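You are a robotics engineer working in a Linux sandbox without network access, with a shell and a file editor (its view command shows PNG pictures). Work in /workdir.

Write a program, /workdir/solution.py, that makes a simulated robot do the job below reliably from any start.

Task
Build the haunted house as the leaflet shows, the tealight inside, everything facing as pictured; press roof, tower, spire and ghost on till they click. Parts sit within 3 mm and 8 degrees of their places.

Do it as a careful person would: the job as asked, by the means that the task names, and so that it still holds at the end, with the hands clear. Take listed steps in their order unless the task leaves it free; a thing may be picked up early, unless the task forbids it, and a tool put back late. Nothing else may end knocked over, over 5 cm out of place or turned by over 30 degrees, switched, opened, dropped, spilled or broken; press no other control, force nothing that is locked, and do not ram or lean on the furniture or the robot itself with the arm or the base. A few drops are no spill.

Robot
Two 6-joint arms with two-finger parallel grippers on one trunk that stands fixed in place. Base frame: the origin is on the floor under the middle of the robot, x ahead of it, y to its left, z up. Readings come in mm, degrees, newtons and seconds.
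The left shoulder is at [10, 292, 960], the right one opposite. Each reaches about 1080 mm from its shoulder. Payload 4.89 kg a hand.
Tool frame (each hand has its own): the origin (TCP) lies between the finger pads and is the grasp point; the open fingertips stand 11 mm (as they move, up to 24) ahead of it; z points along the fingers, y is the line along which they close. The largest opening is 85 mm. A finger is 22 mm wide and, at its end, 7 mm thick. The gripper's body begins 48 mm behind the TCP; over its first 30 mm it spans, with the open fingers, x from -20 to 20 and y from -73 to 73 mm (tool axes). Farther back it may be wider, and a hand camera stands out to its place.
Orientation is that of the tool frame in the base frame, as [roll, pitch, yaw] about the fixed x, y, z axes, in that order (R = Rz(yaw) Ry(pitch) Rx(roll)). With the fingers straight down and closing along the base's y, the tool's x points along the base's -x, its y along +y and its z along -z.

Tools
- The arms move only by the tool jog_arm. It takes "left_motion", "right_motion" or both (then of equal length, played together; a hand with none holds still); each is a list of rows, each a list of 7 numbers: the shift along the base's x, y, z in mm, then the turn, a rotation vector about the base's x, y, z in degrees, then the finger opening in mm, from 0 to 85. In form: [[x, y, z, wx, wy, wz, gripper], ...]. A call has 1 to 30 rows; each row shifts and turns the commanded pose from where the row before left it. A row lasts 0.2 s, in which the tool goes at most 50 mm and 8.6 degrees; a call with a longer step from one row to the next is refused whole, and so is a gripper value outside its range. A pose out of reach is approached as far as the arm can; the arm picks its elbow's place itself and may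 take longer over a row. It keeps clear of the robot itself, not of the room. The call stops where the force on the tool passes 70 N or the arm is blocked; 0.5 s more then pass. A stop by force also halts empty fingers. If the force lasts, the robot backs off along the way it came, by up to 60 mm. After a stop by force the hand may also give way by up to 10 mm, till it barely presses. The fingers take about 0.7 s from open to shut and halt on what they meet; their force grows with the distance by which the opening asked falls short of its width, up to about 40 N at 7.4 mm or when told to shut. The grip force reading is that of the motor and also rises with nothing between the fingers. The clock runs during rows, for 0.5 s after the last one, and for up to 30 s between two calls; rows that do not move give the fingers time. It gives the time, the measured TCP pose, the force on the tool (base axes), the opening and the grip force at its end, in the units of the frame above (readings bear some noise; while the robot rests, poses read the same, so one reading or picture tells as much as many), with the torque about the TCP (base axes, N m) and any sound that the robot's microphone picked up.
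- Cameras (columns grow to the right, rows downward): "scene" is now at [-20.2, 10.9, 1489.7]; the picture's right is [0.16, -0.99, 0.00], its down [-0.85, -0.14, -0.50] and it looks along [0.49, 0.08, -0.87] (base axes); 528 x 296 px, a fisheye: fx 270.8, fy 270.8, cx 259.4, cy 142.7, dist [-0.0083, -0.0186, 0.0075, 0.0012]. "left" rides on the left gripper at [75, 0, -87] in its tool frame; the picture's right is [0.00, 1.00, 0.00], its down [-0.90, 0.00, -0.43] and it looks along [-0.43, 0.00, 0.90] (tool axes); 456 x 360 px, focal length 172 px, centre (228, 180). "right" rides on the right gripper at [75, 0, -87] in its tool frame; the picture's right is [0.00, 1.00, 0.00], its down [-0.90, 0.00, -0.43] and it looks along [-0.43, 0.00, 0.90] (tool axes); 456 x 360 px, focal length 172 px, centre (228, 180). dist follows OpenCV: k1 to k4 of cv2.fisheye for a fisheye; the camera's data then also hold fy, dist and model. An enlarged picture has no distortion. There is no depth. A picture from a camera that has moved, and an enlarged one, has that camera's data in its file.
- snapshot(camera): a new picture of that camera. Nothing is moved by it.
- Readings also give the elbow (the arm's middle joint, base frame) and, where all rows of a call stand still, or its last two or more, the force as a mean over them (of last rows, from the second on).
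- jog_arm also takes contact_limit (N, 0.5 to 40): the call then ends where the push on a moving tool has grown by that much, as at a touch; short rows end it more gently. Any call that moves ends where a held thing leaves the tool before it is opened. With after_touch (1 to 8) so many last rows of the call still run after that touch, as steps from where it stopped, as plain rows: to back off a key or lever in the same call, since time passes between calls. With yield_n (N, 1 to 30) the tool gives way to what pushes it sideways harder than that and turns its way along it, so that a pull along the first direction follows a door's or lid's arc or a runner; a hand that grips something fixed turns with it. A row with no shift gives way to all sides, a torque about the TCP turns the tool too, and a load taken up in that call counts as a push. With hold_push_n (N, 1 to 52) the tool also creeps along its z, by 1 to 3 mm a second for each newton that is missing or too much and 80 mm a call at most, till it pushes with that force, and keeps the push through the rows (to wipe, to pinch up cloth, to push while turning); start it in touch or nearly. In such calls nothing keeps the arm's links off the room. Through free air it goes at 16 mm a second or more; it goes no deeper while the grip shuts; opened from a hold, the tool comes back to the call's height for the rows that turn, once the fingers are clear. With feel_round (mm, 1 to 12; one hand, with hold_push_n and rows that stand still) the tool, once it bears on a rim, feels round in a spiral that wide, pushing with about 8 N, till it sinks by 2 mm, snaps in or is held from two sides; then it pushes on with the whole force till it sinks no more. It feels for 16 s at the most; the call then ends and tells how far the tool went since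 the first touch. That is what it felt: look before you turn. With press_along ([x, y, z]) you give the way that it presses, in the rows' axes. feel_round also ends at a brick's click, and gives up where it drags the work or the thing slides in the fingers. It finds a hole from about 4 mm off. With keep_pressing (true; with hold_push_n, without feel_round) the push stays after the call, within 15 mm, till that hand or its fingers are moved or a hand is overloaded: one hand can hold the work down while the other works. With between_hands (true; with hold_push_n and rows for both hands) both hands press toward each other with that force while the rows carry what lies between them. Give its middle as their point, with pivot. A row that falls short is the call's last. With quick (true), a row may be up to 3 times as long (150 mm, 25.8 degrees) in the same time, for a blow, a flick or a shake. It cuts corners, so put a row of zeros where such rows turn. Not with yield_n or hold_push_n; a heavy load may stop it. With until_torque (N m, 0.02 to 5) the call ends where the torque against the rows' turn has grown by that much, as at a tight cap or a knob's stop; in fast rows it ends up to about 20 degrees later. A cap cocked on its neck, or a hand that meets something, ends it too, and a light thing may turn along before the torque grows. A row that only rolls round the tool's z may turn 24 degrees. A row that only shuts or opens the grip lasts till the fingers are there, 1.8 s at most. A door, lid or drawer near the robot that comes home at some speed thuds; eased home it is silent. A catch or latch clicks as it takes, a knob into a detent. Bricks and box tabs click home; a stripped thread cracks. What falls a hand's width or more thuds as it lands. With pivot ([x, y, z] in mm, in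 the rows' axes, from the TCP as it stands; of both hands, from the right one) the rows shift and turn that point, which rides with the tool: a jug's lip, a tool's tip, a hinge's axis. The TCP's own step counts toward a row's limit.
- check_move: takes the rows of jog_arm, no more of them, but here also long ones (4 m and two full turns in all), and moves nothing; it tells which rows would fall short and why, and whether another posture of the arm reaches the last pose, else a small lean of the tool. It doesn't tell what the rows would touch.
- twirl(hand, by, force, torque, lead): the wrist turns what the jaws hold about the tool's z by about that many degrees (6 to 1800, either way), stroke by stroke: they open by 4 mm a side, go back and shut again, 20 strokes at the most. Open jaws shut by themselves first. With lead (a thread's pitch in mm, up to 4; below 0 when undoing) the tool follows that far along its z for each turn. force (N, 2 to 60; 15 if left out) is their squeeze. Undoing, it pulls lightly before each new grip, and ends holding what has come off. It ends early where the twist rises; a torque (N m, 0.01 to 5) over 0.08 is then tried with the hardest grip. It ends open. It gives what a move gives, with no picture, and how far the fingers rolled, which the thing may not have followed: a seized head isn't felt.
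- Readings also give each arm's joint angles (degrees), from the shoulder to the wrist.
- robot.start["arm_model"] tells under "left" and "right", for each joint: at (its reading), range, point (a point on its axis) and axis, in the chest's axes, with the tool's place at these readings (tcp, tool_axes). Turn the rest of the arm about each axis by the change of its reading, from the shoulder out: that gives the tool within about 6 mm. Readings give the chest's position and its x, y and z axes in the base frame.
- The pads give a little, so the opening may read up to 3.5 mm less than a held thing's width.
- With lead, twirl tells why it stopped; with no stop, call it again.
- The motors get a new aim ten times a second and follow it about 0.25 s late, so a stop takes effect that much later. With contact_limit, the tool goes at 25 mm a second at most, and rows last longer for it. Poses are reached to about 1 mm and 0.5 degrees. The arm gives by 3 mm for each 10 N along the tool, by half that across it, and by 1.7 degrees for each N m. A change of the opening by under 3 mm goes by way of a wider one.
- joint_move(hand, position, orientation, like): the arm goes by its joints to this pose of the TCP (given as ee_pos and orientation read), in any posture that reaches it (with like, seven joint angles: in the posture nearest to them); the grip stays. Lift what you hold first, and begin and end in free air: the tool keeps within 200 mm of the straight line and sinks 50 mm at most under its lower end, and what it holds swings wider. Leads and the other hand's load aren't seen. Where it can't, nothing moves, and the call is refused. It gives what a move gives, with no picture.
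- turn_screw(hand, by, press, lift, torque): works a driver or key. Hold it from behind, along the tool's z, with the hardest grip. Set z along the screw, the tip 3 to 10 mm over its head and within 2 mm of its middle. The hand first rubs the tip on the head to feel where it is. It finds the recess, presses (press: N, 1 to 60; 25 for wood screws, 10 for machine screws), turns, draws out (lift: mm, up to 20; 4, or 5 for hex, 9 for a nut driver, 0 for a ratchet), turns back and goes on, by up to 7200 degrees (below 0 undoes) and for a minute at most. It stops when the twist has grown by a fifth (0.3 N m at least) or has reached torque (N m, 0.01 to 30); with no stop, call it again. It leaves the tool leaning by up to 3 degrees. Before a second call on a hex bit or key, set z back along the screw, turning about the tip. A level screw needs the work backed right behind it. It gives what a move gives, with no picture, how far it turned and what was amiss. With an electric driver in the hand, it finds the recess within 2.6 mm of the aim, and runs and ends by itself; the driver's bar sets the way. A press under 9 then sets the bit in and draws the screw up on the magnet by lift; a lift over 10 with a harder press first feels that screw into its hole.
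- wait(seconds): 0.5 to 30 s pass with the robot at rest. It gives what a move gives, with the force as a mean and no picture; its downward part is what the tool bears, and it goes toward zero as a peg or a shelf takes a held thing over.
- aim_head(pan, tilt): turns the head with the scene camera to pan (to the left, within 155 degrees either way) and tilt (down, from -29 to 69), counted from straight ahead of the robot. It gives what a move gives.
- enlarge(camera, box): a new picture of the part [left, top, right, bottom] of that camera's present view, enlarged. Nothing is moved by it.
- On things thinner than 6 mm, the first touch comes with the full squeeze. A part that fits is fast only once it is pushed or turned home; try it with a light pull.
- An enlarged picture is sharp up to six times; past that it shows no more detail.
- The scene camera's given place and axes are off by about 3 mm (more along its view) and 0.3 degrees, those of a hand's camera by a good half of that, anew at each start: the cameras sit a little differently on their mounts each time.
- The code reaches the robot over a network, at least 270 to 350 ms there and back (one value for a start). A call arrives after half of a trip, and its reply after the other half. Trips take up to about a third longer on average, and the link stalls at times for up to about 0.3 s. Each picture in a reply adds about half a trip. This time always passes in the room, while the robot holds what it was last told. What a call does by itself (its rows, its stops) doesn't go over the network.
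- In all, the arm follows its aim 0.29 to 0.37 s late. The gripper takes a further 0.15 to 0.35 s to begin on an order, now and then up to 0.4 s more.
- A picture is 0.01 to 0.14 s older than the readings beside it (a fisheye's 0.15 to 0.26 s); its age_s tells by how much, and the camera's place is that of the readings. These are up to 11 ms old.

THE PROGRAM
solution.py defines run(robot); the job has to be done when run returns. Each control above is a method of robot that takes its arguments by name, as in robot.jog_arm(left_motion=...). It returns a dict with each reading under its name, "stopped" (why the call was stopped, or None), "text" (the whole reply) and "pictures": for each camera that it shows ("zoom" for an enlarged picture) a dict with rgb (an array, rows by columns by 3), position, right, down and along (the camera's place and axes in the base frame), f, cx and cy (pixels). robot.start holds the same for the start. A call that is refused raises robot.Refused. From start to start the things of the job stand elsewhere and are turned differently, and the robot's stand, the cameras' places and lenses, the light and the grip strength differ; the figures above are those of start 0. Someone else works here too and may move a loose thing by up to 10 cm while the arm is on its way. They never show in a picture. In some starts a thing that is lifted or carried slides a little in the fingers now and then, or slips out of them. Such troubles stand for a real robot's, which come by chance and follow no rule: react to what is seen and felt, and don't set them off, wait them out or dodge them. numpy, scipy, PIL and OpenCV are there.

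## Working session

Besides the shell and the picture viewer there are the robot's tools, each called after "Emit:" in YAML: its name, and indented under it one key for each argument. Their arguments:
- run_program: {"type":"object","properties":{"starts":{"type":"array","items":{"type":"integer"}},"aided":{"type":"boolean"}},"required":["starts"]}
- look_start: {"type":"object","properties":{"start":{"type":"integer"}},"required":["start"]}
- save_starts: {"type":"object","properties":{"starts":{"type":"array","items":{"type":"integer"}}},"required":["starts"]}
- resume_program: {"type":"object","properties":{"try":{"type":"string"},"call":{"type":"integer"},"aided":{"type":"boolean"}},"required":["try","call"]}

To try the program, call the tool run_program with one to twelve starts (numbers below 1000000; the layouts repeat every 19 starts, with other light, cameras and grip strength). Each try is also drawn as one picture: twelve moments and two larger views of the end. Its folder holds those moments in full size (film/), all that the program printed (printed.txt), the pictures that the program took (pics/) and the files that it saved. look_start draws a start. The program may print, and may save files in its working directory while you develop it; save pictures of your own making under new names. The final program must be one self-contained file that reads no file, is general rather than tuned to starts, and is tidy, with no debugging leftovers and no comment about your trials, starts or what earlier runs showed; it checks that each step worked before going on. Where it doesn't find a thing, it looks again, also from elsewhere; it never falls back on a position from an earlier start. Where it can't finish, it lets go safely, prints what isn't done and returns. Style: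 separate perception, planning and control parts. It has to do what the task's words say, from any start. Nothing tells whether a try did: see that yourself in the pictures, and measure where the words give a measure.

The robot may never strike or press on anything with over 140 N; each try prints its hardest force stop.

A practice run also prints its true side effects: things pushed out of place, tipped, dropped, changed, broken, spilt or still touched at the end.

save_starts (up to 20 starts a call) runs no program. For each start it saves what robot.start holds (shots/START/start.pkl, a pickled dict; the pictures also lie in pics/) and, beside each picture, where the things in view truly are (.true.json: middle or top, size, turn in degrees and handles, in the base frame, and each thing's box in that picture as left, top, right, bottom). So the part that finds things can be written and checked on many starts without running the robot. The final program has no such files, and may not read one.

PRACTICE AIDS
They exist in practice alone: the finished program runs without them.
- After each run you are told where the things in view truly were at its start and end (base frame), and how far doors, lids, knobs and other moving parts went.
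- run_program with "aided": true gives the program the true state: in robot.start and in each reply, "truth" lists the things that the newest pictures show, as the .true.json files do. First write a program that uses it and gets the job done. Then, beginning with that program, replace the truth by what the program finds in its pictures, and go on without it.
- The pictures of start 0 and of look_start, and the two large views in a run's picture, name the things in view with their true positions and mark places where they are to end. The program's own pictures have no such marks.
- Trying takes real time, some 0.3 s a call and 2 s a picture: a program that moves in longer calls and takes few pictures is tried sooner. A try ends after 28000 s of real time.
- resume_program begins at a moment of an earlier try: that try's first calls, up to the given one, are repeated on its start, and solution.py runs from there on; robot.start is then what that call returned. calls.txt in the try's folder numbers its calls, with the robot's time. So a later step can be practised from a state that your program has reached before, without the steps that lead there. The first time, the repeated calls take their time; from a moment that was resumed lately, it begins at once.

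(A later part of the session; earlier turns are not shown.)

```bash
        """Looks whether the part just let go sits in its seat, if need be from other sides."""
        goal = thing.pose
        for view in itertools.chain([self.look_at(thing)], self.views_of(thing.middle, thing.radius + 10, 200, 30, 2, thing)):
            pose, share = fit([view], thing.shape, goal, (1.5, 1.5, 1, 1, 1, 2), frame(*thing.middle))
            if share > 0.5 and self.scene.sits(thing.at(pose), seat):
                return
        self.scene.lose(thing)
        raise Setback(f"the {thing.name} is not in its seat")

    def fit_part(self, name, seat):
        """One attempt at a step of the leaflet; tells whether the part is fitted."""
        scene = self.scene
        parts = [thing for thing in scene.loose if thing.name == name]
        if not parts:
            raise Setback(f"no {name} is in sight")
        thing = next((part for part in parts if scene.sits(part, seat)), None)
        if thing is None or thing.kind.clicks:
            thing = min(parts, key=lambda part: (part is not self.last, -part.middle[0]))
            self.last = thing
            plan, to_seat = self.approach(thing, seat)
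            self.pick(thing, plan.grasp)
            if not to_seat:
                self.set_down(plan.goal)
                return False
            self.insert(plan.goal)
            self.check_seat(thing, seat)
        scene.loose.remove(thing)
        scene.seated.append((name, seat))
        return True

    def let_go(self):
        """Frees the hand safely: a part still in it goes onto the mat."""
        arm, thing = self.arm, self.held
        if thing and self.gripping():
            hold = self.measure_hold()
            plan = self.planner.to_mat(thing, self.grasp._replace(tool=thing.pose @ inv(hold)))
            if plan:
                return self.set_down(plan.goal)
            arm.feel(self.scene.bench.height - thing.vertices[:, 2].min(), 4)
        if thing:
            self.scene.lose(thing)
        if arm.opening != OPEN:
            self.release()

    def persist(self, action, attempts):
        """Repeats the action till it tells of success, putting things in order after each setback."""
        troubled = False
        for _ in range(attempts):
            try:
                if troubled:
                    self.let_go()
                    if self.explored:
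                        self.review()
                troubled = False
                if action():
                    return True
            except (Setback, self.robot.Refused) as setback:
                print("setback:", setback)
                troubled = True
        return False

    def build(self):
        """Follows the leaflet; gives the names of the parts that are not fitted."""
        self.last, self.explored = None, False
        self.explored = self.persist(lambda: self.explore() or True, 3)
        for name, seat in LEAFLET if self.explored else ():
            if not self.persist(lambda: self.fit_part(name, seat), 10):
                break
        self.persist(self.stand_clear, 2)
        return [name for name, _ in LEAFLET[len(self.scene.seated):]]

    def stand_clear(self):
        self.let_go()
        self.travel(tool_pose(520, self.scene.bench.middle[1] + 40, self.scene.bench.height + 340))
        return True


def run(robot):
    Arm(robot, "left").move(tool_pose(450, 400, 1080))
    missing = Builder(robot).build()
    print("not fitted: " + ", ".join(missing) if missing else "the haunted house is built")
E
cat > dev/debug.py <<'E'


# ---- development only ----
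import time as _time, traceback as _tb
_LOG = open("log.txt", "w")
def say(*a):
    print(*[np.round(x, 2).tolist() if isinstance(x, (np.ndarray, float, np.floating)) else x for x in a], file=_LOG, flush=True)
_S = {"n": 0, "t": 0, "truth": []}
def _pose(p):
    return f"[{p[0,3]:.1f} {p[1,3]:.1f} {p[2,3]:.1f} yaw {yaw_of(p):.1f} tilt {tilt_of(p):.1f}]"
def _truth(name, near=None):
    ts = [t for t in _S["truth"] if name.split()[0] in t["name"] and (name != "tower" or "spire" not in t["name"])]
    if near is not None and ts: ts = [min(ts, key=lambda t: norm(np.array(t["centre"]) - near))]
    return [(t["centre"], t["yaw"], t["tilt"]) for t in ts]
def _draw(view, shape, pose, name):
    im = (255 * (view.rgb / 255.) ** 0.7).astype(np.uint8)
    for u in view.pixels(view.edge_points(shape, pose)[0]):
        cv2.circle(im, tuple(int(round(x)) for x in u * 8), 6, (255, 0, 0), -1, cv2.LINE_AA, 3)
    _S["n"] += 1
    cv2.imwrite(f"ov{_S['n']:03d}_{name.replace(' ', '_')}.jpg", im[..., ::-1])
    return f"ov{_S['n']:03d}"
def _wrap(owner, name, after=None, before=None):
    get = owner.get if isinstance(owner, dict) else lambda n: getattr(owner, n)
    f = get(name)
    def g(*a, **k):
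        if before: before(*a, **k)
        t = _time.process_time()
        r = f(*a, **k)
        _S["dt"] = _time.process_time() - t
        if after: after(r, *a, **k)
        return r
    owner.__setitem__(name, g) if isinstance(owner, dict) else setattr(owner, name, g)
_jog = Arm.jog
def _j(self, steps, **o):
    try:
        return _jog(self, steps, **o)
    finally:
        r = self.reading; _S["t"] = r["t"]; _S["truth"] = r.get("truth", [])
        extra = [l[:150] for l in r["text"].split("\n") if not l.startswith(("left_", "right_", "t:", "chest", "head", "right joints", "left joints")) and "as much as was asked" not in l]
        if extra or o or r["stopped"]:
            say("    jog", r["t"], o, _pose(self.pose @ DOWN), r[self.side + "_wrist_force"], self.width, "TOUCH" if r["stopped"] else "", extra)
Arm.jog = _j
_G = globals()
_wrap(Worker, "picture", lambda r, s, *a, **k: None)
_wrap(_G, "measure_resting", lambda r, v, t, *a: say("  rest", t.name, _pose(r[0]), "share", r[1], "moved", apply(r[0], t.centre) - t.middle, wrap(yaw_of(r[0]) - yaw_of(t.pose)), _draw(v, t.shape, r[0], t.name), _truth(t.name, t.middle)))
_wrap(_G, "measure_held", lambda r, v, t, p: say("  held", t.name, "share", r[1], "slid", untwist(inv(p) @ r[0] @ inv(t.pose) @ p), _draw(v, t.shape, r[0], "held_" + t.name), apply(r[0], t.centre), _truth(t.name, t.middle)))
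_wrap(_G, "find_standing", lambda r, e, t, f: say("  standing", t.name, r[0], _pose(r[1].pose), f"{_S['dt']:.1f}s"))
_wrap(_G, "find_lying", lambda r, e, t, f: say("  lying", t.name, r[0], _pose(r[1].pose), r[1].middle, f"{_S['dt']:.1f}s", [_draw(x.view, t.shape, r[1].pose, "lying") for x in e], _truth(t.name, r[1].middle)))
_wrap(_G, "face_votes", lambda r, e, g: say("  face", r))
def _fit(r, views, shape, pose, spread, *a, **k):
    who = _tb.extract_stack()[-3].name
    if who in ("calibrate", "examine", "pick", "check_seat"):
        say("  fit", who, _pose(r[0]), "share", r[1], "change", untwist(inv(pose) @ r[0]), _draw(views[0], shape, r[0], who))
_wrap(_G, "fit", _fit)
def _plan(kind):
    def f(r, s, t, *a):
        say("  plan", kind, t.name, f"{_S['dt']:.1f}s", r and ("tool", s.reach.split(r.grasp.tool).round(), r.grasp.width, r.grasp.opening, "to", s.reach.split(r.goal @ inv(t.pose) @ r.grasp.tool).round(), "tilt", round(tilt_of(r.goal))))
    return f
_wrap(Planner, "to_seat", _plan("seat")); _wrap(Planner, "to_mat", _plan("mat"))
_wrap(Planner, "route", lambda r, s, a, b, o, h=None: (r is None or _S["dt"] > 3 or h) and say("  route", f"{_S['dt']:.1f}s", r and [p[:3, 3].round().tolist() for p in r]))
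_wrap(Worker, "calibrate", lambda r, s: say("calibrated", untwist(s.correction), "mat", s.scene.bench.middle, s.scene.bench.height, "leaflet", _pose(s.scene.bench.leaflet), "clutter", len(s.scene.bench.clutter)))
_wrap(Builder, "fit_part", None, lambda s, n, seat: say("=====", n, _S["t"], "calls", _S.get("calls")))
_wrap(Worker, "review", None, lambda s: say("== review", _S["t"], [t.name for t in s.scene.lost]))
_wrap(Worker, "examine", lambda r, s, t, p: say("  examined", t.name, p, t in s.scene.loose and _pose(t.pose)))
_wrap(Builder, "release", None, lambda s: say("  release clicked", s.arm.clicked, s.held and _truth(s.held.name, s.held.middle)))
_align = Arm.align
def _al(self, goal, point, *a):
    _align(self, goal, point, *a)
    say("    aligned", point - apply(self.pose, apply(inv(goal), point)), untwist(goal @ inv(self.pose))[3:])
Arm.align = _al
_si = Setback.__init__
def _sb(self, *a):
    _si(self, *a); say("!!! SETBACK", _S["t"], *a)
Setback.__init__ = _sb
E
cat > dev/build.sh <<'E'
#!/bin/bash
cd /workdir; cat src/a_geometry.py src/b_fit.py src/c_colour.py src/d_plan.py src/e_control.py > solution.py
[ "$1" = final ] || cat dev/debug.py >> solution.py
for f in "${@:2}"; do cat $f >> solution.py; done
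python3 -m py_compile solution.py
E
chmod +x dev/build.sh
cat > dev/t4.py <<'E'
from lab import *
import time
globals().update(source('a_geometry.py','b_fit.py','c_colour.py','d_plan.py'))
def scene_of(s):
    T=truth(s); w=[t for t in T if t['name']=='door wall'][0]['centre']
    sc=Scene(); sc.bench=Bench((w[0]+33,w[1]-164)); sc.bench.leaflet=sc.bench.leaflet@frame(20)
    P=frame(*w[:2],743,-90); sc.rack=Thing('rack',P,RACK); sc.loose=[Thing(n,P@p) for n,p in RACK_WALLS]
    for t in T:
        n=NAMES.get(t['name'])
        if n and 'wall' not in n:
            th=Thing(n,frame(*t['centre'][:2],740,t['yaw']))
            if n=='base': sc.base=th
            else: sc.loose.append(th)
    sc.bench.clutter=[Thing('clutter',frame(*w[:2],740),box_shape((35,175),(110,260),(0,78))),Thing('clutter',frame(*w[:2],740),box_shape((-72,-36),(143,190),(0,42)))]
    R=Reach(pickle.load(open(f'/workdir/shots/{s}/start.pkl','rb')),'right')
    return sc,Planner(R,sc)
if __name__=='__main__':
  for s in map(int,sys.argv[1:]):
    sc,pl=scene_of(s); o=f'{s}:'; t0=time.time()
    for name,seat in LEAFLET:
        th=max((t for t in sc.loose if t.name==name),key=lambda t:t.middle[0])
        for k in range(3):
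            t1=time.time(); p=pl.to_seat(th,seat); fin=bool(p); p=p or pl.to_mat(th)
            if not p: o+=f' {name} FAIL'; break
            ob=sc.obstacles(th); T2=p.goal@inv(th.pose)@p.grasp.tool
            c1=pl.clearance(p.grasp.tool,p.grasp.opening,ob); c2=pl.clearance(T2,p.grasp.opening,ob)
            th2=th.pose; th.pose=raised(th.pose,6); rt=pl.route(raised(p.grasp.tool,6),raised(T2,th.kind.entry+18 if fin else 20),p.grasp.width,th)
            lean=tilt_of(p.grasp.tool@DOWN)
            if lean>1 or not fin or min(c1,c2)<5 or not rt or len(rt)>3 or time.time()-t1>4: o+=f' {name}{"" if fin else "*"}(lean {lean:.0f} c {c1:.0f}/{c2:.0f} o{p.grasp.opening-p.grasp.width:.0f} {len(rt) if rt else "NOROUTE"} {time.time()-t1:.0f}s)'
            th.pose=p.goal
            if fin: break
        sc.loose.remove(th); sc.seated.append((name,seat))
    print(o,round(time.time()-t0),flush=True)
E
cd dev && (python3 t4.py 0 1 2 3 4 5 6 7 8 9 > /tmp/a.txt 2>&1 & OMP_NUM_THREADS=1 python3 t4.py 10 11 12 13 14 15 16 17 18 > /tmp/b.txt 2>&1; wait; cat /tmp/a.txt /tmp/b.txt)
```

```text
(no output)
```

```bash
cd /workdir && ls -la src dev && wc -l src/* && cat dev/t4.py && cat dev/lab.py && cat dev/build.sh
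```

```text
dev:
total 104
drwxr-xr-x 2 agent agent  4096 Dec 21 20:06 .
drwxr-xr-x 9 agent agent  4096 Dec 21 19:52 ..
-rwxr-xr-x 1 agent agent   257 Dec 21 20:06 build.sh
-rw-r--r-- 1 agent agent  2581 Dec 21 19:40 col.py
-rw-r--r-- 1 agent agent  1183 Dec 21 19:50 col2.py
-rw-r--r-- 1 agent agent  4822 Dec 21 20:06 debug.py
-rw-r--r-- 1 agent agent  1538 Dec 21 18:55 head.py
-rw-r--r-- 1 agent agent   659 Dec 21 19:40 lab.py
-rw-r--r-- 1 agent agent   307 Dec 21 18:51 m1.py
-rw-r--r-- 1 agent agent  1798 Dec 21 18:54 m2.py
-rw-r--r-- 1 agent agent  2533 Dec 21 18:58 m3.py
-rw-r--r-- 1 agent agent   631 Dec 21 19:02 m4.py
-rw-r--r-- 1 agent agent   513 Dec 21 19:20 m5.py
-rw-r--r-- 1 agent agent 11492 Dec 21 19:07 mech.py
-rw-r--r-- 1 agent agent   691 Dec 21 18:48 mont.py
-rw-r--r-- 1 agent agent   689 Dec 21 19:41 r1.py
-rw-r--r-- 1 agent agent  2001 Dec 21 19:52 t1.py
-rw-r--r-- 1 agent agent  1114 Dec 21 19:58 t2.py
-rw-r--r-- 1 agent agent   418 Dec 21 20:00 t3.py
-rw-r--r-- 1 agent agent  2040 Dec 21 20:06 t4.py
-rw-r--r-- 1 agent agent  2115 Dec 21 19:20 util.py
-rw-r--r-- 1 agent agent  6553 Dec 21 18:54 vis.py

src:
total 96
drwxr-xr-x 2 agent agent  4096 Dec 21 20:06 .
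drwxr-xr-x 9 agent agent  4096 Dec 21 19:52 ..
-rw-r--r-- 1 agent agent 15943 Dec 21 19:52 a_geometry.py
-rw-r--r-- 1 agent agent  8289 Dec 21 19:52 b_fit.py
-rw-r--r-- 1 agent agent 17678 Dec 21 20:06 c_colour.py
-rw-r--r-- 1 agent agent 14807 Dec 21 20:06 d_plan.py
-rw-r--r-- 1 agent agent 23569 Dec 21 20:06 e_control.py
  382 src/a_geometry.py
  156 src/b_fit.py
  319 src/c_colour.py
  257 src/d_plan.py
  501 src/e_control.py
 1615 total
from lab import *
import time
globals().update(source('a_geometry.py','b_fit.py','c_colour.py','d_plan.py'))
def scene_of(s):
    T=truth(s); w=[t for t in T if t['name']=='door wall'][0]['centre']
    sc=Scene(); sc.bench=Bench((w[0]+33,w[1]-164)); sc.bench.leaflet=sc.bench.leaflet@frame(20)
    P=frame(*w[:2],743,-90); sc.rack=Thing('rack',P,RACK); sc.loose=[Thing(n,P@p) for n,p in RACK_WALLS]
    for t in T:
        n=NAMES.get(t['name'])
        if n and 'wall' not in n:
            th=Thing(n,frame(*t['centre'][:2],740,t['yaw']))
            if n=='base': sc.base=th
            else: sc.loose.append(th)
    sc.bench.clutter=[Thing('clutter',frame(*w[:2],740),box_shape((35,175),(110,260),(0,78))),Thing('clutter',frame(*w[:2],740),box_shape((-72,-36),(143,190),(0,42)))]
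    R=Reach(pickle.load(open(f'/workdir/shots/{s}/start.pkl','rb')),'right')
    return sc,Planner(R,sc)
if __name__=='__main__':
  for s in map(int,sys.argv[1:]):
    sc,pl=scene_of(s); o=f'{s}:'; t0=time.time()
    for name,seat in LEAFLET:
        th=max((t for t in sc.loose if t.name==name),key=lambda t:t.middle[0])
        for k in range(3):
            t1=time.time(); p=pl.to_seat(th,seat); fin=bool(p); p=p or pl.to_mat(th)
            if not p: o+=f' {name} FAIL'; break
            ob=sc.obstacles(th); T2=p.goal@inv(th.pose)@p.grasp.tool
            c1=pl.clearance(p.grasp.tool,p.grasp.opening,ob); c2=pl.clearance(T2,p.grasp.opening,ob)
            th2=th.pose; th.pose=raised(th.pose,6); rt=pl.route(raised(p.grasp.tool,6),raised(T2,th.kind.entry+18 if fin else 20),p.grasp.width,th)
            lean=tilt_of(p.grasp.tool@DOWN)
            if lean>1 or not fin or min(c1,c2)<5 or not rt or len(rt)>3 or time.time()-t1>4: o+=f' {name}{"" if fin else "*"}(lean {lean:.0f} c {c1:.0f}/{c2:.0f} o{p.grasp.opening-p.grasp.width:.0f} {len(rt) if rt else "NOROUTE"} {time.time()-t1:.0f}s)'
            th.pose=p.goal
            if fin: break
        sc.loose.remove(th); sc.seated.append((name,seat))
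    print(o,round(time.time()-t0),flush=True)
import sys,json,glob,pickle,re,numpy as np,cv2
sys.path.insert(0,'/workdir/dev')
from util import load,tile
def source(*parts):
    g={'__name__':'sol'}
    exec(compile(''.join(open(f'/workdir/src/{p}').read() for p in parts),'sol','exec'),g)
    return g
NAMES={'house base':'base','battery tealight':'tealight','house roof':'roof','house tower':'tower','tower spire':'spire','yard ghost':'ghost','door wall':'door wall','window wall':'window wall'}
def truth(s):
    out={}
    for f in glob.glob(f'/workdir/shots/{s%19}/pics/*.true.json'):
        for t in json.load(open(f))['things']: out[(t['name'],tuple(t['centre']))]=t
    return list(out.values())
#!/bin/bash
cd /workdir; cat src/a_geometry.py src/b_fit.py src/c_colour.py src/d_plan.py src/e_control.py > solution.py
[ "$1" = final ] || cat dev/debug.py >> solution.py
for f in "${@:2}"; do cat $f >> solution.py; done
python3 -m py_compile solution.py
```

```bash
cd /workdir && cat src/a_geometry.py src/b_fit.py
```

```text
"""Builds the haunted house of the leaflet with the right arm.

Lengths are in mm, angles in degrees, poses are 4 x 4 matrices. The file has four parts:
geometry (what the kit and the hand look like), perception, planning and control.
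"""
import itertools
from collections import namedtuple
from functools import lru_cache

import cv2
import numpy as np
from numpy.linalg import inv, norm
from scipy.spatial import ConvexHull
from scipy.spatial.transform import Rotation

# ======================================================================================
# Geometry
# ======================================================================================


def frame(x=0.0, y=0.0, z=0.0, yaw=0.0):
    c, s = np.cos(np.radians(yaw)), np.sin(np.radians(yaw))
    return np.array([[c, -s, 0, x], [s, c, 0, y], [0, 0, 1, z], [0, 0, 0, 1.0]])


def twist(vector):
    """The pose of a shift and a rotation vector."""
    pose = np.eye(4)
    pose[:3, :3] = Rotation.from_rotvec(vector[3:], degrees=True).as_matrix()
    pose[:3, 3] = vector[:3]
    return pose


def untwist(pose):
    return np.r_[pose[:3, 3], Rotation.from_matrix(pose[:3, :3]).as_rotvec(degrees=True)]


def turn(x=0.0, y=0.0, z=0.0):
    return twist([0, 0, 0, x, y, z])


def apply(pose, points):
    return np.asarray(points, float) @ pose[:3, :3].T + pose[:3, 3]


def unit(v):
    return v / np.maximum(norm(v, axis=-1, keepdims=True), 1e-9)


def wrap(angle, period=360.0):
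    return (angle + period / 2) % period - period / 2


def yaw_of(pose):
    return np.degrees(np.arctan2(pose[1, 0], pose[0, 0]))


def tilt_of(pose):
    return np.degrees(np.arccos(np.clip(pose[2, 2], -1, 1)))


def rectangle(half_x, half_y, z, x=0.0, y=0.0):
    return np.array([(x + a * half_x, y + b * half_y, z) for a, b in ((-1, -1), (1, -1), (1, 1), (-1, 1))])


def ring(radius, z, count=16, x=0.0, y=0.0):
    a = np.linspace(0, 2 * np.pi, count, endpoint=False)
    return np.c_[x + radius * np.cos(a), y + radius * np.sin(a), np.full(count, z)]


def corners(xs, ys, zs):
    return np.array(list(itertools.product(xs, ys, zs)), float)


class Shape:
    """A body made of coloured convex solids, with points along the edges that pictures show."""

    def __init__(self, step=1.5):
        self.step = step
        self.solids = []
        self.patches = []
        self.points = np.zeros((0, 3))
        self.tangents = np.zeros((0, 3))
        self.limbs = []

    def solid(self, points, colour=None):
        hull = ConvexHull(points)
        self.solids.append((hull.points[hull.vertices], np.unique(hull.equations.round(5), axis=0), colour))
        return self

    def patch(self, outline, pose, colour):
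        """A marking: its outline lies in the x-z plane of the pose and shows towards its -y."""
        points = apply(pose, np.insert(np.array(outline, float), 1, 0, axis=1))
        self.patches.append((points, -pose[:3, 1], colour))

    def curve(self, points, tangents):
        self.points = np.r_[self.points, points]
        self.tangents = np.r_[self.tangents, unit(tangents)]

    def line(self, a, b, least=2):
        a, b = np.array(a, float), np.array(b, float)
        length = norm(b - a)
        end = min(0.35, 1.2 / length)
        t = np.linspace(end, 1 - end, max(least, round(length / self.step)))[:, None]
        self.curve(a + t * (b - a), np.tile(b - a, (len(t), 1)))

    def loop(self, points, least=2):
        for a, b in zip(points, np.roll(points, -1, 0)):
            self.line(a, b, least)

    def smooth_loop(self, points):
        self.curve(points, np.roll(points, -1, 0) - np.roll(points, 1, 0))

    def circle(self, radius, z, x=0.0, y=0.0):
        self.smooth_loop(ring(radius, z, max(12, round(2 * np.pi * radius / self.step)), x, y))

    def block(self, foot, top, colour):
        self.solid(np.r_[foot, top], colour)
        self.loop(foot, 14)
        self.loop(top, 14)
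        for a, b in zip(foot, top):
            self.line(a, b)

    def lathe(self, profile, colour):
        """A convex body of revolution about z; its outline depends on where it is seen from."""
        self.solid(np.concatenate([ring(r, z) for r, z in profile]), colour)
        for (r0, z0), (r1, z1) in zip(profile, profile[1:]):
            length = np.hypot(r1 - r0, z1 - z0)
            count = max(1, round(length / self.step))
            for t in (np.arange(count) + 0.5) / count:
                self.limbs.append((r0 + t * (r1 - r0), z0 + t * (z1 - z0), (z1 - z0) / length, (r0 - r1) / length))

    def vertices(self):
        return np.concatenate([solid[0] for solid in self.solids])

    def skin(self, step):
        """Points all over the surface, about a step apart."""
        points = [self.vertices()]
        for vertices, _, _ in self.solids:
            for a, b, c in vertices[ConvexHull(vertices).simplices]:
                count = int(np.ceil(max(norm(b - a), norm(c - a), norm(c - b)) / step))
                i, j = np.triu_indices(count + 1)
                points.append(a + np.outer(i, b - a) / count + np.outer(j - i, c - a) / count)
        points = np.concatenate(points)
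        spread = np.unique((points / (0.8 * step)).round(), axis=0, return_index=True)[1]
        return np.r_[self.vertices(), points[spread]]

    def coloured(self, eye):
        """The corner points and colours of what shows to the eye, in the order of painting."""
        return ([(points, colour) for points, _, colour in self.solids]
                + [(points, colour) for points, normal, colour in self.patches if (eye - points[0]) @ normal > 0])

    def outline(self, eye):
        """Edge points and their directions for an eye given in the shape's frame."""
        points, tangents = [self.points], [self.tangents]
        if self.limbs:
            r, z, out, up = np.array(self.limbs).T
            cosine = (out * r - up * (eye[2] - z)) / np.maximum(out * np.hypot(eye[0], eye[1]), 1e-6)
            r, z, out, up, cosine = (v[np.abs(cosine) < 0.99] for v in (r, z, out, up, cosine))
            for side in (1, -1):
                a = np.arctan2(eye[1], eye[0]) + side * np.arccos(cosine)
                p = np.c_[r * np.cos(a), r * np.sin(a), z]
                points.append(p)
                tangents.append(unit(np.cross(np.c_[out * np.cos(a), out * np.sin(a), up], p - eye)))
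        return np.concatenate(points), np.concatenate(tangents)

    def hides(self, eye, points, margin):
        """Which points lie behind the shape, grown by margin, as seen from the eye."""
        hidden = np.zeros(len(points), bool)
        for _, planes, _ in self.solids:
            rate = (points - eye) @ planes[:, :3].T
            rate[np.abs(rate) < 1e-9] = 1e-9
            t = (margin - planes[:, :3] @ eye - planes[:, 3]) / rate
            hidden |= np.where(rate < 0, t, 0).max(1) < np.minimum(np.where(rate > 0, t, 1).min(1), 1)
        return hidden

    def distance(self, points):
        """A lower bound of each point's distance from the shape, negative inside."""
        return np.min([(points @ planes[:, :3].T + planes[:, 3]).max(1) for _, planes, _ in self.solids], axis=0)


def oval(radius, half_height, z, first=15, last=170):
    return [(radius * np.sin(a), z - half_height * np.cos(a)) for a in np.radians(np.linspace(first, last, 12))]


def arch(half_width, foot, top, x=0.0):
    a = np.linspace(0, np.pi, 7)
    return np.r_[[(x - half_width, foot), (x + half_width, foot)],
                 np.c_[x + half_width * np.cos(a), top - half_width * (1 - np.sin(a))]]


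HOUSE = frame(-24, 10)          # the house's middle on the base; its front is towards -y
GHOST_PEG = frame(52, -30)
PLATE_TOP, POST_TOP, WALL_LINE = 10.0, 80.0, 33.0


def base_shape():
    shape = Shape(2.0)
    shape.solid(np.r_[rectangle(78, 62, 0), rectangle(78, 62, PLATE_TOP)], "grey")
    shape.loop(rectangle(77.7, 61.7, PLATE_TOP - 0.7))
    section = np.array([(25.25, 25.25), (30.2, 25.25), (30.2, 28.5), (35.8, 28.5), (35.8, 25.25), (40.75, 25.25),
                        (40.75, 40.75), (25.25, 40.75), (25.25, 35.8), (28.5, 35.8), (28.5, 30.2), (25.25, 30.2)])
    for signs in itertools.product((-1, 1), repeat=2):
        post = section * signs + HOUSE[:2, 3]
        shape.solid(corners(post[[0, 6], 0], post[[0, 6], 1], (PLATE_TOP, POST_TOP)), "black")
        shape.loop(np.c_[post, np.full(len(post), POST_TOP)])
        for i in (0, 5, 6, 7):
            shape.line([*post[i], PLATE_TOP], [*post[i], POST_TOP])
        for i in (5, 6):
            shape.line([*post[i], PLATE_TOP], [*post[i + 1], PLATE_TOP])
    for y in (-26.0 - 9.5 * k for k in (1, 2, 3)):
        step = rectangle(10.85, 3.35, PLATE_TOP + 0.1, HOUSE[0, 3], y)
        shape.loop(step)
    shape.solid(np.r_[rectangle(4, 4, PLATE_TOP, *GHOST_PEG[:2, 3]), rectangle(4, 4, 17, *GHOST_PEG[:2, 3])], "grey")
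    return shape


def tealight_shape():
    shape = Shape()
    shape.lathe([(18.9, 0), (18.9, 17.8)], "white")
    shape.circle(18.8, 17.8)
    shape.circle(18.8, 0.2)
    shape.step = 0.8
    shape.lathe(oval(3.95, 7.9, 26.1), "orange")
    return shape


def wall_shape(colour, markings):
    shape = Shape()
    shape.block(rectangle(28, 2.5, 0), rectangle(28, 2.5, 70), colour)
    for side, (outline, paint) in itertools.product((0, 180), markings):
        shape.patch(outline, frame(yaw=side) @ frame(y=-2.5), paint)
    return shape


def roof_shape():
    shape = Shape(2.0)
    shape.solid(np.r_[rectangle(44, 44, 0), rectangle(44, 44, 6)], "black")
    shape.solid(np.r_[rectangle(46, 46, 6), rectangle(46, 46, 8.7), rectangle(22, 22, 35)], "black")
    shape.loop(rectangle(45.9, 45.9, 8.7))
    shape.block(rectangle(21.9, 21.9, 35), rectangle(21.9, 21.9, 49), "black")
    shape.solid(np.r_[rectangle(6, 6, 49), rectangle(6, 6, 56)], "black")
    return shape


def tower_shape():
    shape = Shape()
    shape.block(rectangle(16.95, 16.95, 0), rectangle(16.95, 16.95, 38), "purple")
    shape.lathe([(5, 38), (5, 44)], "purple")
    for side in range(0, 360, 90):
        shape.patch(arch(7.5, 9, 31), frame(yaw=side) @ frame(y=-17), "yellow")
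    return shape


def spire_shape():
    shape = Shape()
    shape.lathe([(23.95, 0), (23.95, 10), (13, 24)], "black")
    shape.lathe([(13, 24), (6.3, 40.7)], "black")
    shape.lathe([(6.3, 40.7), (2.5, 55.2)], "black")
    shape.circle(23.95, 0)
    shape.circle(23.95, 10)
    shape.step = 0.7
    shape.lathe(oval(3.1, 3.1, 61, first=30), "orange")
    return shape


def ghost_shape():
    shape = Shape(0.6)
    shape.lathe([(11.2, 22)] + oval(10.5, 10.2, 31, first=90, last=175), "white")
    shape.solid(np.r_[ring(12, 0), ring(11.2, 22)], "white")
    a = np.linspace(0, 2 * np.pi, 112, endpoint=False)
    r = 13.3 + 1.1 * np.sin(7 * a)
    shape.smooth_loop(np.c_[r * np.cos(a), r * np.sin(a), np.zeros_like(a)])
    for side, radius, z in ((-23, 10.8, 31), (23, 10.8, 31), (0, 11.5, 22.5)):
        shape.patch(ring(1, 0, 8)[:, :2] * (2.0, 2.8), frame(yaw=side) @ frame(y=-radius, z=z), "black")
    return shape


def box_shape(xs, ys, zs, colour=None):
    return Shape().solid(corners(xs, ys, zs), colour)


Pinch = namedtuple("Pinch", "centre axis width depth")      # depth: how far the fingertips pass the centre
Kind = namedtuple("Kind", "shape colour spin pinches entry clicks")     # spin: the turn that leaves it alike


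def pinches_round(z, width, depth, step):
    return [Pinch((0, 0, z), (np.cos(a), np.sin(a), 0), width, depth) for a in np.radians(np.arange(0, 180, step))]


WINDOWS = [(arch(6.5, foot, foot + 23, x), "yellow") for x in (-12, 12) for foot in (4.5, 33.5)]
DOOR = [(arch(12, 0, 38), "black"), (ring(7, 0, 8, y=52)[:, :2], "yellow")]
WALL_PINCHES = ([Pinch((x, 0, z), (0, 1, 0), 5, 10) for x, z in ((0, 60), (-18, 50), (18, 50), (0, 10))]
                + [Pinch((0, 0, z), (1, 0, 0), 56, 6) for z in (40, 60, 15)] + [Pinch((0, 0, 35), (0, 0, 1), 70, 6)])
KINDS = {
    "base": Kind(base_shape(), "grey", 360, [], 0, False),
    "roof": Kind(roof_shape(), "black", 90, pinches_round(42.5, 44, 6, 90), 6, True),
    "window wall": Kind(wall_shape("purple", WINDOWS), "purple", 180, WALL_PINCHES, 70, False),
    "door wall": Kind(wall_shape("orange", DOOR), "orange", 180, WALL_PINCHES, 70, False),
    "spire": Kind(spire_shape(), "black", 15, pinches_round(5.5, 47.5, 4, 15), 7, True),
    "tower": Kind(tower_shape(), "purple", 90, pinches_round(24, 34, 12, 90), 8, True),
    "tealight": Kind(tealight_shape(), "white", 15, pinches_round(12, 37.5, 6, 15), 3, False),
    "ghost": Kind(ghost_shape(), "white", 360, pinches_round(18, 25, 8, 10), 7, True),
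}
RACK = box_shape((-37, 37), (-15, 151), (-3, 17), "wood")       # about the foot of its first wall
RACK_WALLS = [(name, frame(y=45 * i)) for i, name in enumerate(["door wall"] + 3 * ["window wall"])]


def wall_seat(side):
    return HOUSE @ frame(yaw=side) @ frame(0, -WALL_LINE, PLATE_TOP)


LEAFLET = [("tealight", HOUSE @ frame(z=PLATE_TOP)),            # its steps, with each part's seat on the base
           ("window wall", wall_seat(90)), ("window wall", wall_seat(180)), ("window wall", wall_seat(270)),
           ("door wall", wall_seat(0)), ("roof", HOUSE @ frame(z=74)), ("tower", HOUSE @ frame(z=123)),
           ("spire", HOUSE @ frame(z=161)), ("ghost", GHOST_PEG @ frame(z=PLATE_TOP))]


class Thing:
    def __init__(self, name, pose, shape=None):
        self.name, self.pose, self.kind = name, pose, KINDS.get(name)
        self.shape = shape or self.kind.shape
        points = self.shape.vertices()
        self.centre = (points.min(0) + points.max(0)) / 2
        self.radius = norm(points - self.centre, axis=1).max()

    @property
    def middle(self):
        return apply(self.pose, self.centre)

    @property
    def vertices(self):
        return apply(self.pose, self.shape.vertices())

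    def at(self, pose):
        return Thing(self.name, pose, self.shape)


def merged(name, things, pose):
    """One thing made of the solids and markings of several."""
    shape = Shape()
    for thing in things:
        local = inv(pose) @ thing.pose
        for points, _, colour in thing.shape.solids:
            shape.solid(apply(local, points), colour)
        shape.patches += [(apply(local, points), local[:3, :3] @ normal, colour)
                          for points, normal, colour in thing.shape.patches]
    return Thing(name, pose, shape)


DOWN = turn(y=180)              # the tool with its fingers down and its camera towards the robot
CAMERA_MOUNT = np.array([[0, -0.90278, -0.43011, 75], [1, 0, 0, 0], [0, -0.43011, 0.90278, -87], [0, 0, 0, 1]])
OPEN = 85.0


def fingertip(opening):
    """How far the fingertips stand ahead of the TCP; they move on an arc."""
    return np.sqrt(57.15 ** 2 - (opening / 2 - 6.5) ** 2) - 32.7


def finger_shape(opening):
    """Both fingers with their links and the palm, in the tool frame."""
    shape, tip, half = Shape(), fingertip(opening), opening / 2
    for side in (1, -1):
        flip = [1, side, 1]
        shape.solid(corners((-11, 11), (half, half + 7), (tip, tip - 37)) * flip)
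        shape.solid(corners((-8, 8), (half, half + 14), (tip - 6, tip - 37)) * flip)
        shape.solid(np.r_[corners((-19, 19), (half + 1, half + 14), (tip - 37,)),
                          corners((-14, 14), (half + 32,), (tip - 39, tip - 50)),
                          corners((-20, 20), (5, 45 + half / 2), (-70,))] * flip)
    return shape.solid(corners((-20, 20), (-38, 38), (-48, -102)))


@lru_cache(None)
def hand_points(opening):
    """Points all over the hand: fingers, body, plug, and the camera on its stalk."""
    shape = finger_shape(opening)
    shape.solid(np.r_[ring(38, -102), ring(38, -150)])
    shape.solid(corners((-30, -56), (-17, 17), (-83, -120)))
    shape.solid(apply(CAMERA_MOUNT, corners((-14, 14), (-14, 14), (0, -27))))
    shape.solid(np.r_[corners((36,), (-5, 5), (-115, -126)), corners((70,), (-5, 5), (-102, -112))])
    return shape.skin(6.0)


# ======================================================================================
# Perception
# ======================================================================================


class View:
    """A picture with its camera, and what may stand in the way in it."""

    def __init__(self, picture, correction=np.eye(4), occluders=()):
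        self.rgb = np.ascontiguousarray(picture["rgb"][..., :3])
        self.image = cv2.GaussianBlur(self.rgb.astype(np.float32), (0, 0), 0.9)
        self.focal = picture["f"]
        self.centre = np.array([picture["cx"], picture["cy"]]) - 0.5
        self.given = np.eye(4)
        axes = np.array([picture["right"], picture["down"], picture["along"]], float).T
        self.given[:3, :3] = Rotation.from_matrix(axes).as_matrix()
        self.given[:3, 3] = picture["position"]
        self.pose = self.given @ correction
        self.occluders = list(occluders)

    @property
    def eye(self):
        return self.pose[:3, 3]

    def local(self, points):
        return (points - self.eye) @ self.pose[:3, :3]

    def pixels(self, points):
        local = self.local(points)
        return self.centre + self.focal * local[..., :2] / np.maximum(local[..., 2:], 1e-3)

    def shows(self, pixels, border=3):
        size = np.array(self.rgb.shape[1::-1])
        return np.all((pixels > border) & (pixels < size - 1 - border), axis=-1)

    def scale(self, point):
        """Pixels to a millimetre at that point."""
        return self.focal / max(self.local(point)[2], 30.0)

    def rays(self, pixels):
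        return unit(np.insert((np.asarray(pixels) - self.centre) / self.focal, 2, 1, axis=-1) @ self.pose[:3, :3].T)

    def at_height(self, pixels, z):
        rays = self.rays(pixels)
        return self.eye + rays * ((z - self.eye[2]) / np.minimum(rays[..., 2:], -1e-3))

    def unhidden(self, points):
        free = np.ones(len(points), bool)
        for other in self.occluders:
            back = inv(other.pose)
            margin = 0.8 if other.name == "fingers" else -0.3
            free &= ~other.shape.hides(apply(back, self.eye), apply(back, points), margin)
        return free

    def edge_points(self, shape, pose):
        """The shape's visible edge points, and the edges' normals in the picture."""
        eye = apply(inv(pose), self.eye)
        points, tangents = shape.outline(eye)
        keep = ~shape.hides(eye, points, -0.15)
        points, tangents = apply(pose, points[keep]), tangents[keep] @ pose[:3, :3].T
        keep = self.shows(self.pixels(points)) & self.unhidden(points)
        points, tangents = points[keep], tangents[keep]
        along = unit(self.pixels(points + 0.01 * tangents) - self.pixels(points))
        return points, np.c_[-along[:, 1], along[:, 0]]

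    def nearest_edges(self, pixels, normals, reach):
        """For each pixel, how far along its normal the picture has an edge, and how clear it is."""
        steps = np.arange(-int(1.5 * reach) - 3, int(1.5 * reach) + 4)
        along = np.c_[normals[:, 1], -normals[:, 0]]
        strip = 0
        for side in (-2, 0, 2):
            at = (pixels[:, None] + steps[:, None] * normals[:, None] + side * along[:, None]).astype(np.float32)
            strip = strip + cv2.remap(self.image, at[..., 0], at[..., 1], cv2.INTER_LINEAR,
                                      borderMode=cv2.BORDER_REPLICATE) / 3
        slope = norm(strip[:, 2:] - strip[:, :-2], axis=2)
        contrast = (slope / (strip[:, 1:-1].mean(2) + 25))[:, 1:-1]
        peaks = (slope[:, 1:-1] >= slope[:, 2:]) & (slope[:, 1:-1] > slope[:, :-2])
        clarity = peaks * contrast ** 2 / (contrast ** 2 + 0.12 ** 2)
        steps = steps[2:-2]
        rows, best = np.arange(len(pixels)), np.argmax(clarity * np.exp(-0.5 * (steps / reach) ** 2), axis=1)
        a, b, c = (slope[rows, best + k] for k in range(3))
        fraction = np.clip(0.5 * (a - c) / np.minimum(a - 2 * b + c, -1e-6), -0.5, 0.5)
        return steps[best] + fraction, clarity[rows, best]

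    def edge_scores(self, points, normals, blur):
        """How clear an edge across the normals the picture has at points (poses x points x 3)."""
        image = cv2.GaussianBlur(self.image, (0, 0), blur)
        gain = (blur + 0.5) / (image.mean(2, keepdims=True) + 25)
        gx, gy = (cv2.Sobel(image, cv2.CV_32F, *axis, ksize=1) * gain for axis in ((1, 0), (0, 1)))
        tensor = np.dstack([(gx * gx).sum(2), (gx * gy).sum(2), (gy * gy).sum(2)]).astype(np.float32)
        at = self.pixels(points).astype(np.float32)
        xx, xy, yy = np.moveaxis(cv2.remap(tensor, at[..., 0], at[..., 1], cv2.INTER_LINEAR), 2, 0)
        across = xx * normals[:, 0] ** 2 + 2 * xy * normals[:, 0] * normals[:, 1] + yy * normals[:, 1] ** 2
        contrast = np.sqrt(np.maximum(2 * across - xx - yy, 0))
        return (contrast / (contrast + 0.25)).mean(1)


def sweep(view, shape, pose, pivot, ranges, step):
    """The pose that best meets the picture's edges on a grid of twists about the pivot frame."""
    points, normals = view.edge_points(shape, pose)
    if len(points) < 10:
        return pose
    thin = slice(None, None, max(1, len(points) // 120))
    points, normals = apply(inv(pivot), points[thin]), normals[thin]
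    turn_step = np.degrees(step / np.percentile(norm(points, axis=1), 80))
    counts = np.ceil(np.array(ranges) / np.repeat([step, turn_step], 3)).astype(int)
    grid = np.array(list(itertools.product(*(np.linspace(-r, r, 2 * n + 1) for r, n in zip(ranges, counts)))))
    turns = Rotation.from_rotvec(grid[:, 3:], degrees=True).as_matrix()
    moved = apply(pivot, points @ turns.transpose(0, 2, 1) + grid[:, None, :3])
    scores = view.edge_scores(moved, normals, max(1.0, 0.5 * step * view.scale(pivot[:3, 3])))
    nearness = 1 - 0.03 * ((grid / np.maximum(ranges, 1e-6)) ** 2).sum(1)
    return pivot @ twist(grid[np.argmax(scores * nearness)]) @ inv(pivot) @ pose


def edge_equations(view, shape, pose, pivot, reach):
    """Edge misfits in pixels, their weights, and their derivatives by the part's and the camera's twist."""
    points, normals = view.edge_points(shape, pose)
    if len(points) == 0:
        return np.zeros(0), np.zeros(0), np.zeros((0, 12))
    misfit, weight = view.nearest_edges(view.pixels(points), normals, reach)
    local = view.local(points)
    push = view.focal / local[:, 2:] * np.c_[normals, -(normals * local[:, :2]).sum(1) / local[:, 2]]
    pivot_push = push @ view.pose[:3, :3].T @ pivot[:3, :3]
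    return misfit, weight, np.c_[pivot_push, np.radians(np.cross(apply(inv(pivot), points), pivot_push)),
                                 -push, -np.radians(np.cross(local, push))]


def fit(views, shape, pose, spread, pivot=None, camera_spread=(0,) * 6, reaches=(1.6, 1.0, 0.7, 0.5, 0.4)):
    """Fits a pose to the views' edges, and with camera_spread also corrects the views' camera.

    spread tells how far the pose may be off, as a twist about the pivot frame (its own by default).
    Returns the pose and the share of its visible edges that the pictures bear out.
    """
    pivot = pose if pivot is None else pivot
    stiffness = 1 / np.maximum(np.r_[spread, camera_spread], 1e-4) ** 2
    total, share = np.zeros(12), 0.0
    for reach in reaches:
        pixels = max(2.0, reach * np.mean([view.scale(pose[:3, 3]) for view in views]))
        misfit, clarity, slopes = map(np.concatenate, zip(*(edge_equations(view, shape, pose, pivot, pixels)
                                                            for view in views)))
        if len(misfit) < 10:
            return pose, 0.0
        change = np.zeros(12)
        for width in pixels * np.array([1, 0.7, 0.5, 0.5]):
            weight = 0.1 * clarity / (1 + ((misfit - slopes @ change) / width) ** 2) ** 2
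            change = np.linalg.solve((slopes.T * weight) @ slopes + np.diag(stiffness),
                                     (slopes.T * weight) @ misfit - stiffness * total)
        total += change
        move = pivot @ twist(change[:6]) @ inv(pivot)
        pose, pivot = move @ pose, move @ pivot
        for view in views if any(camera_spread) else ():
            view.pose = view.pose @ twist(change[6:])
        share = np.mean((np.abs(misfit - slopes @ change) < 0.7 * pixels) & (clarity > 0.25))
    return pose, share
```

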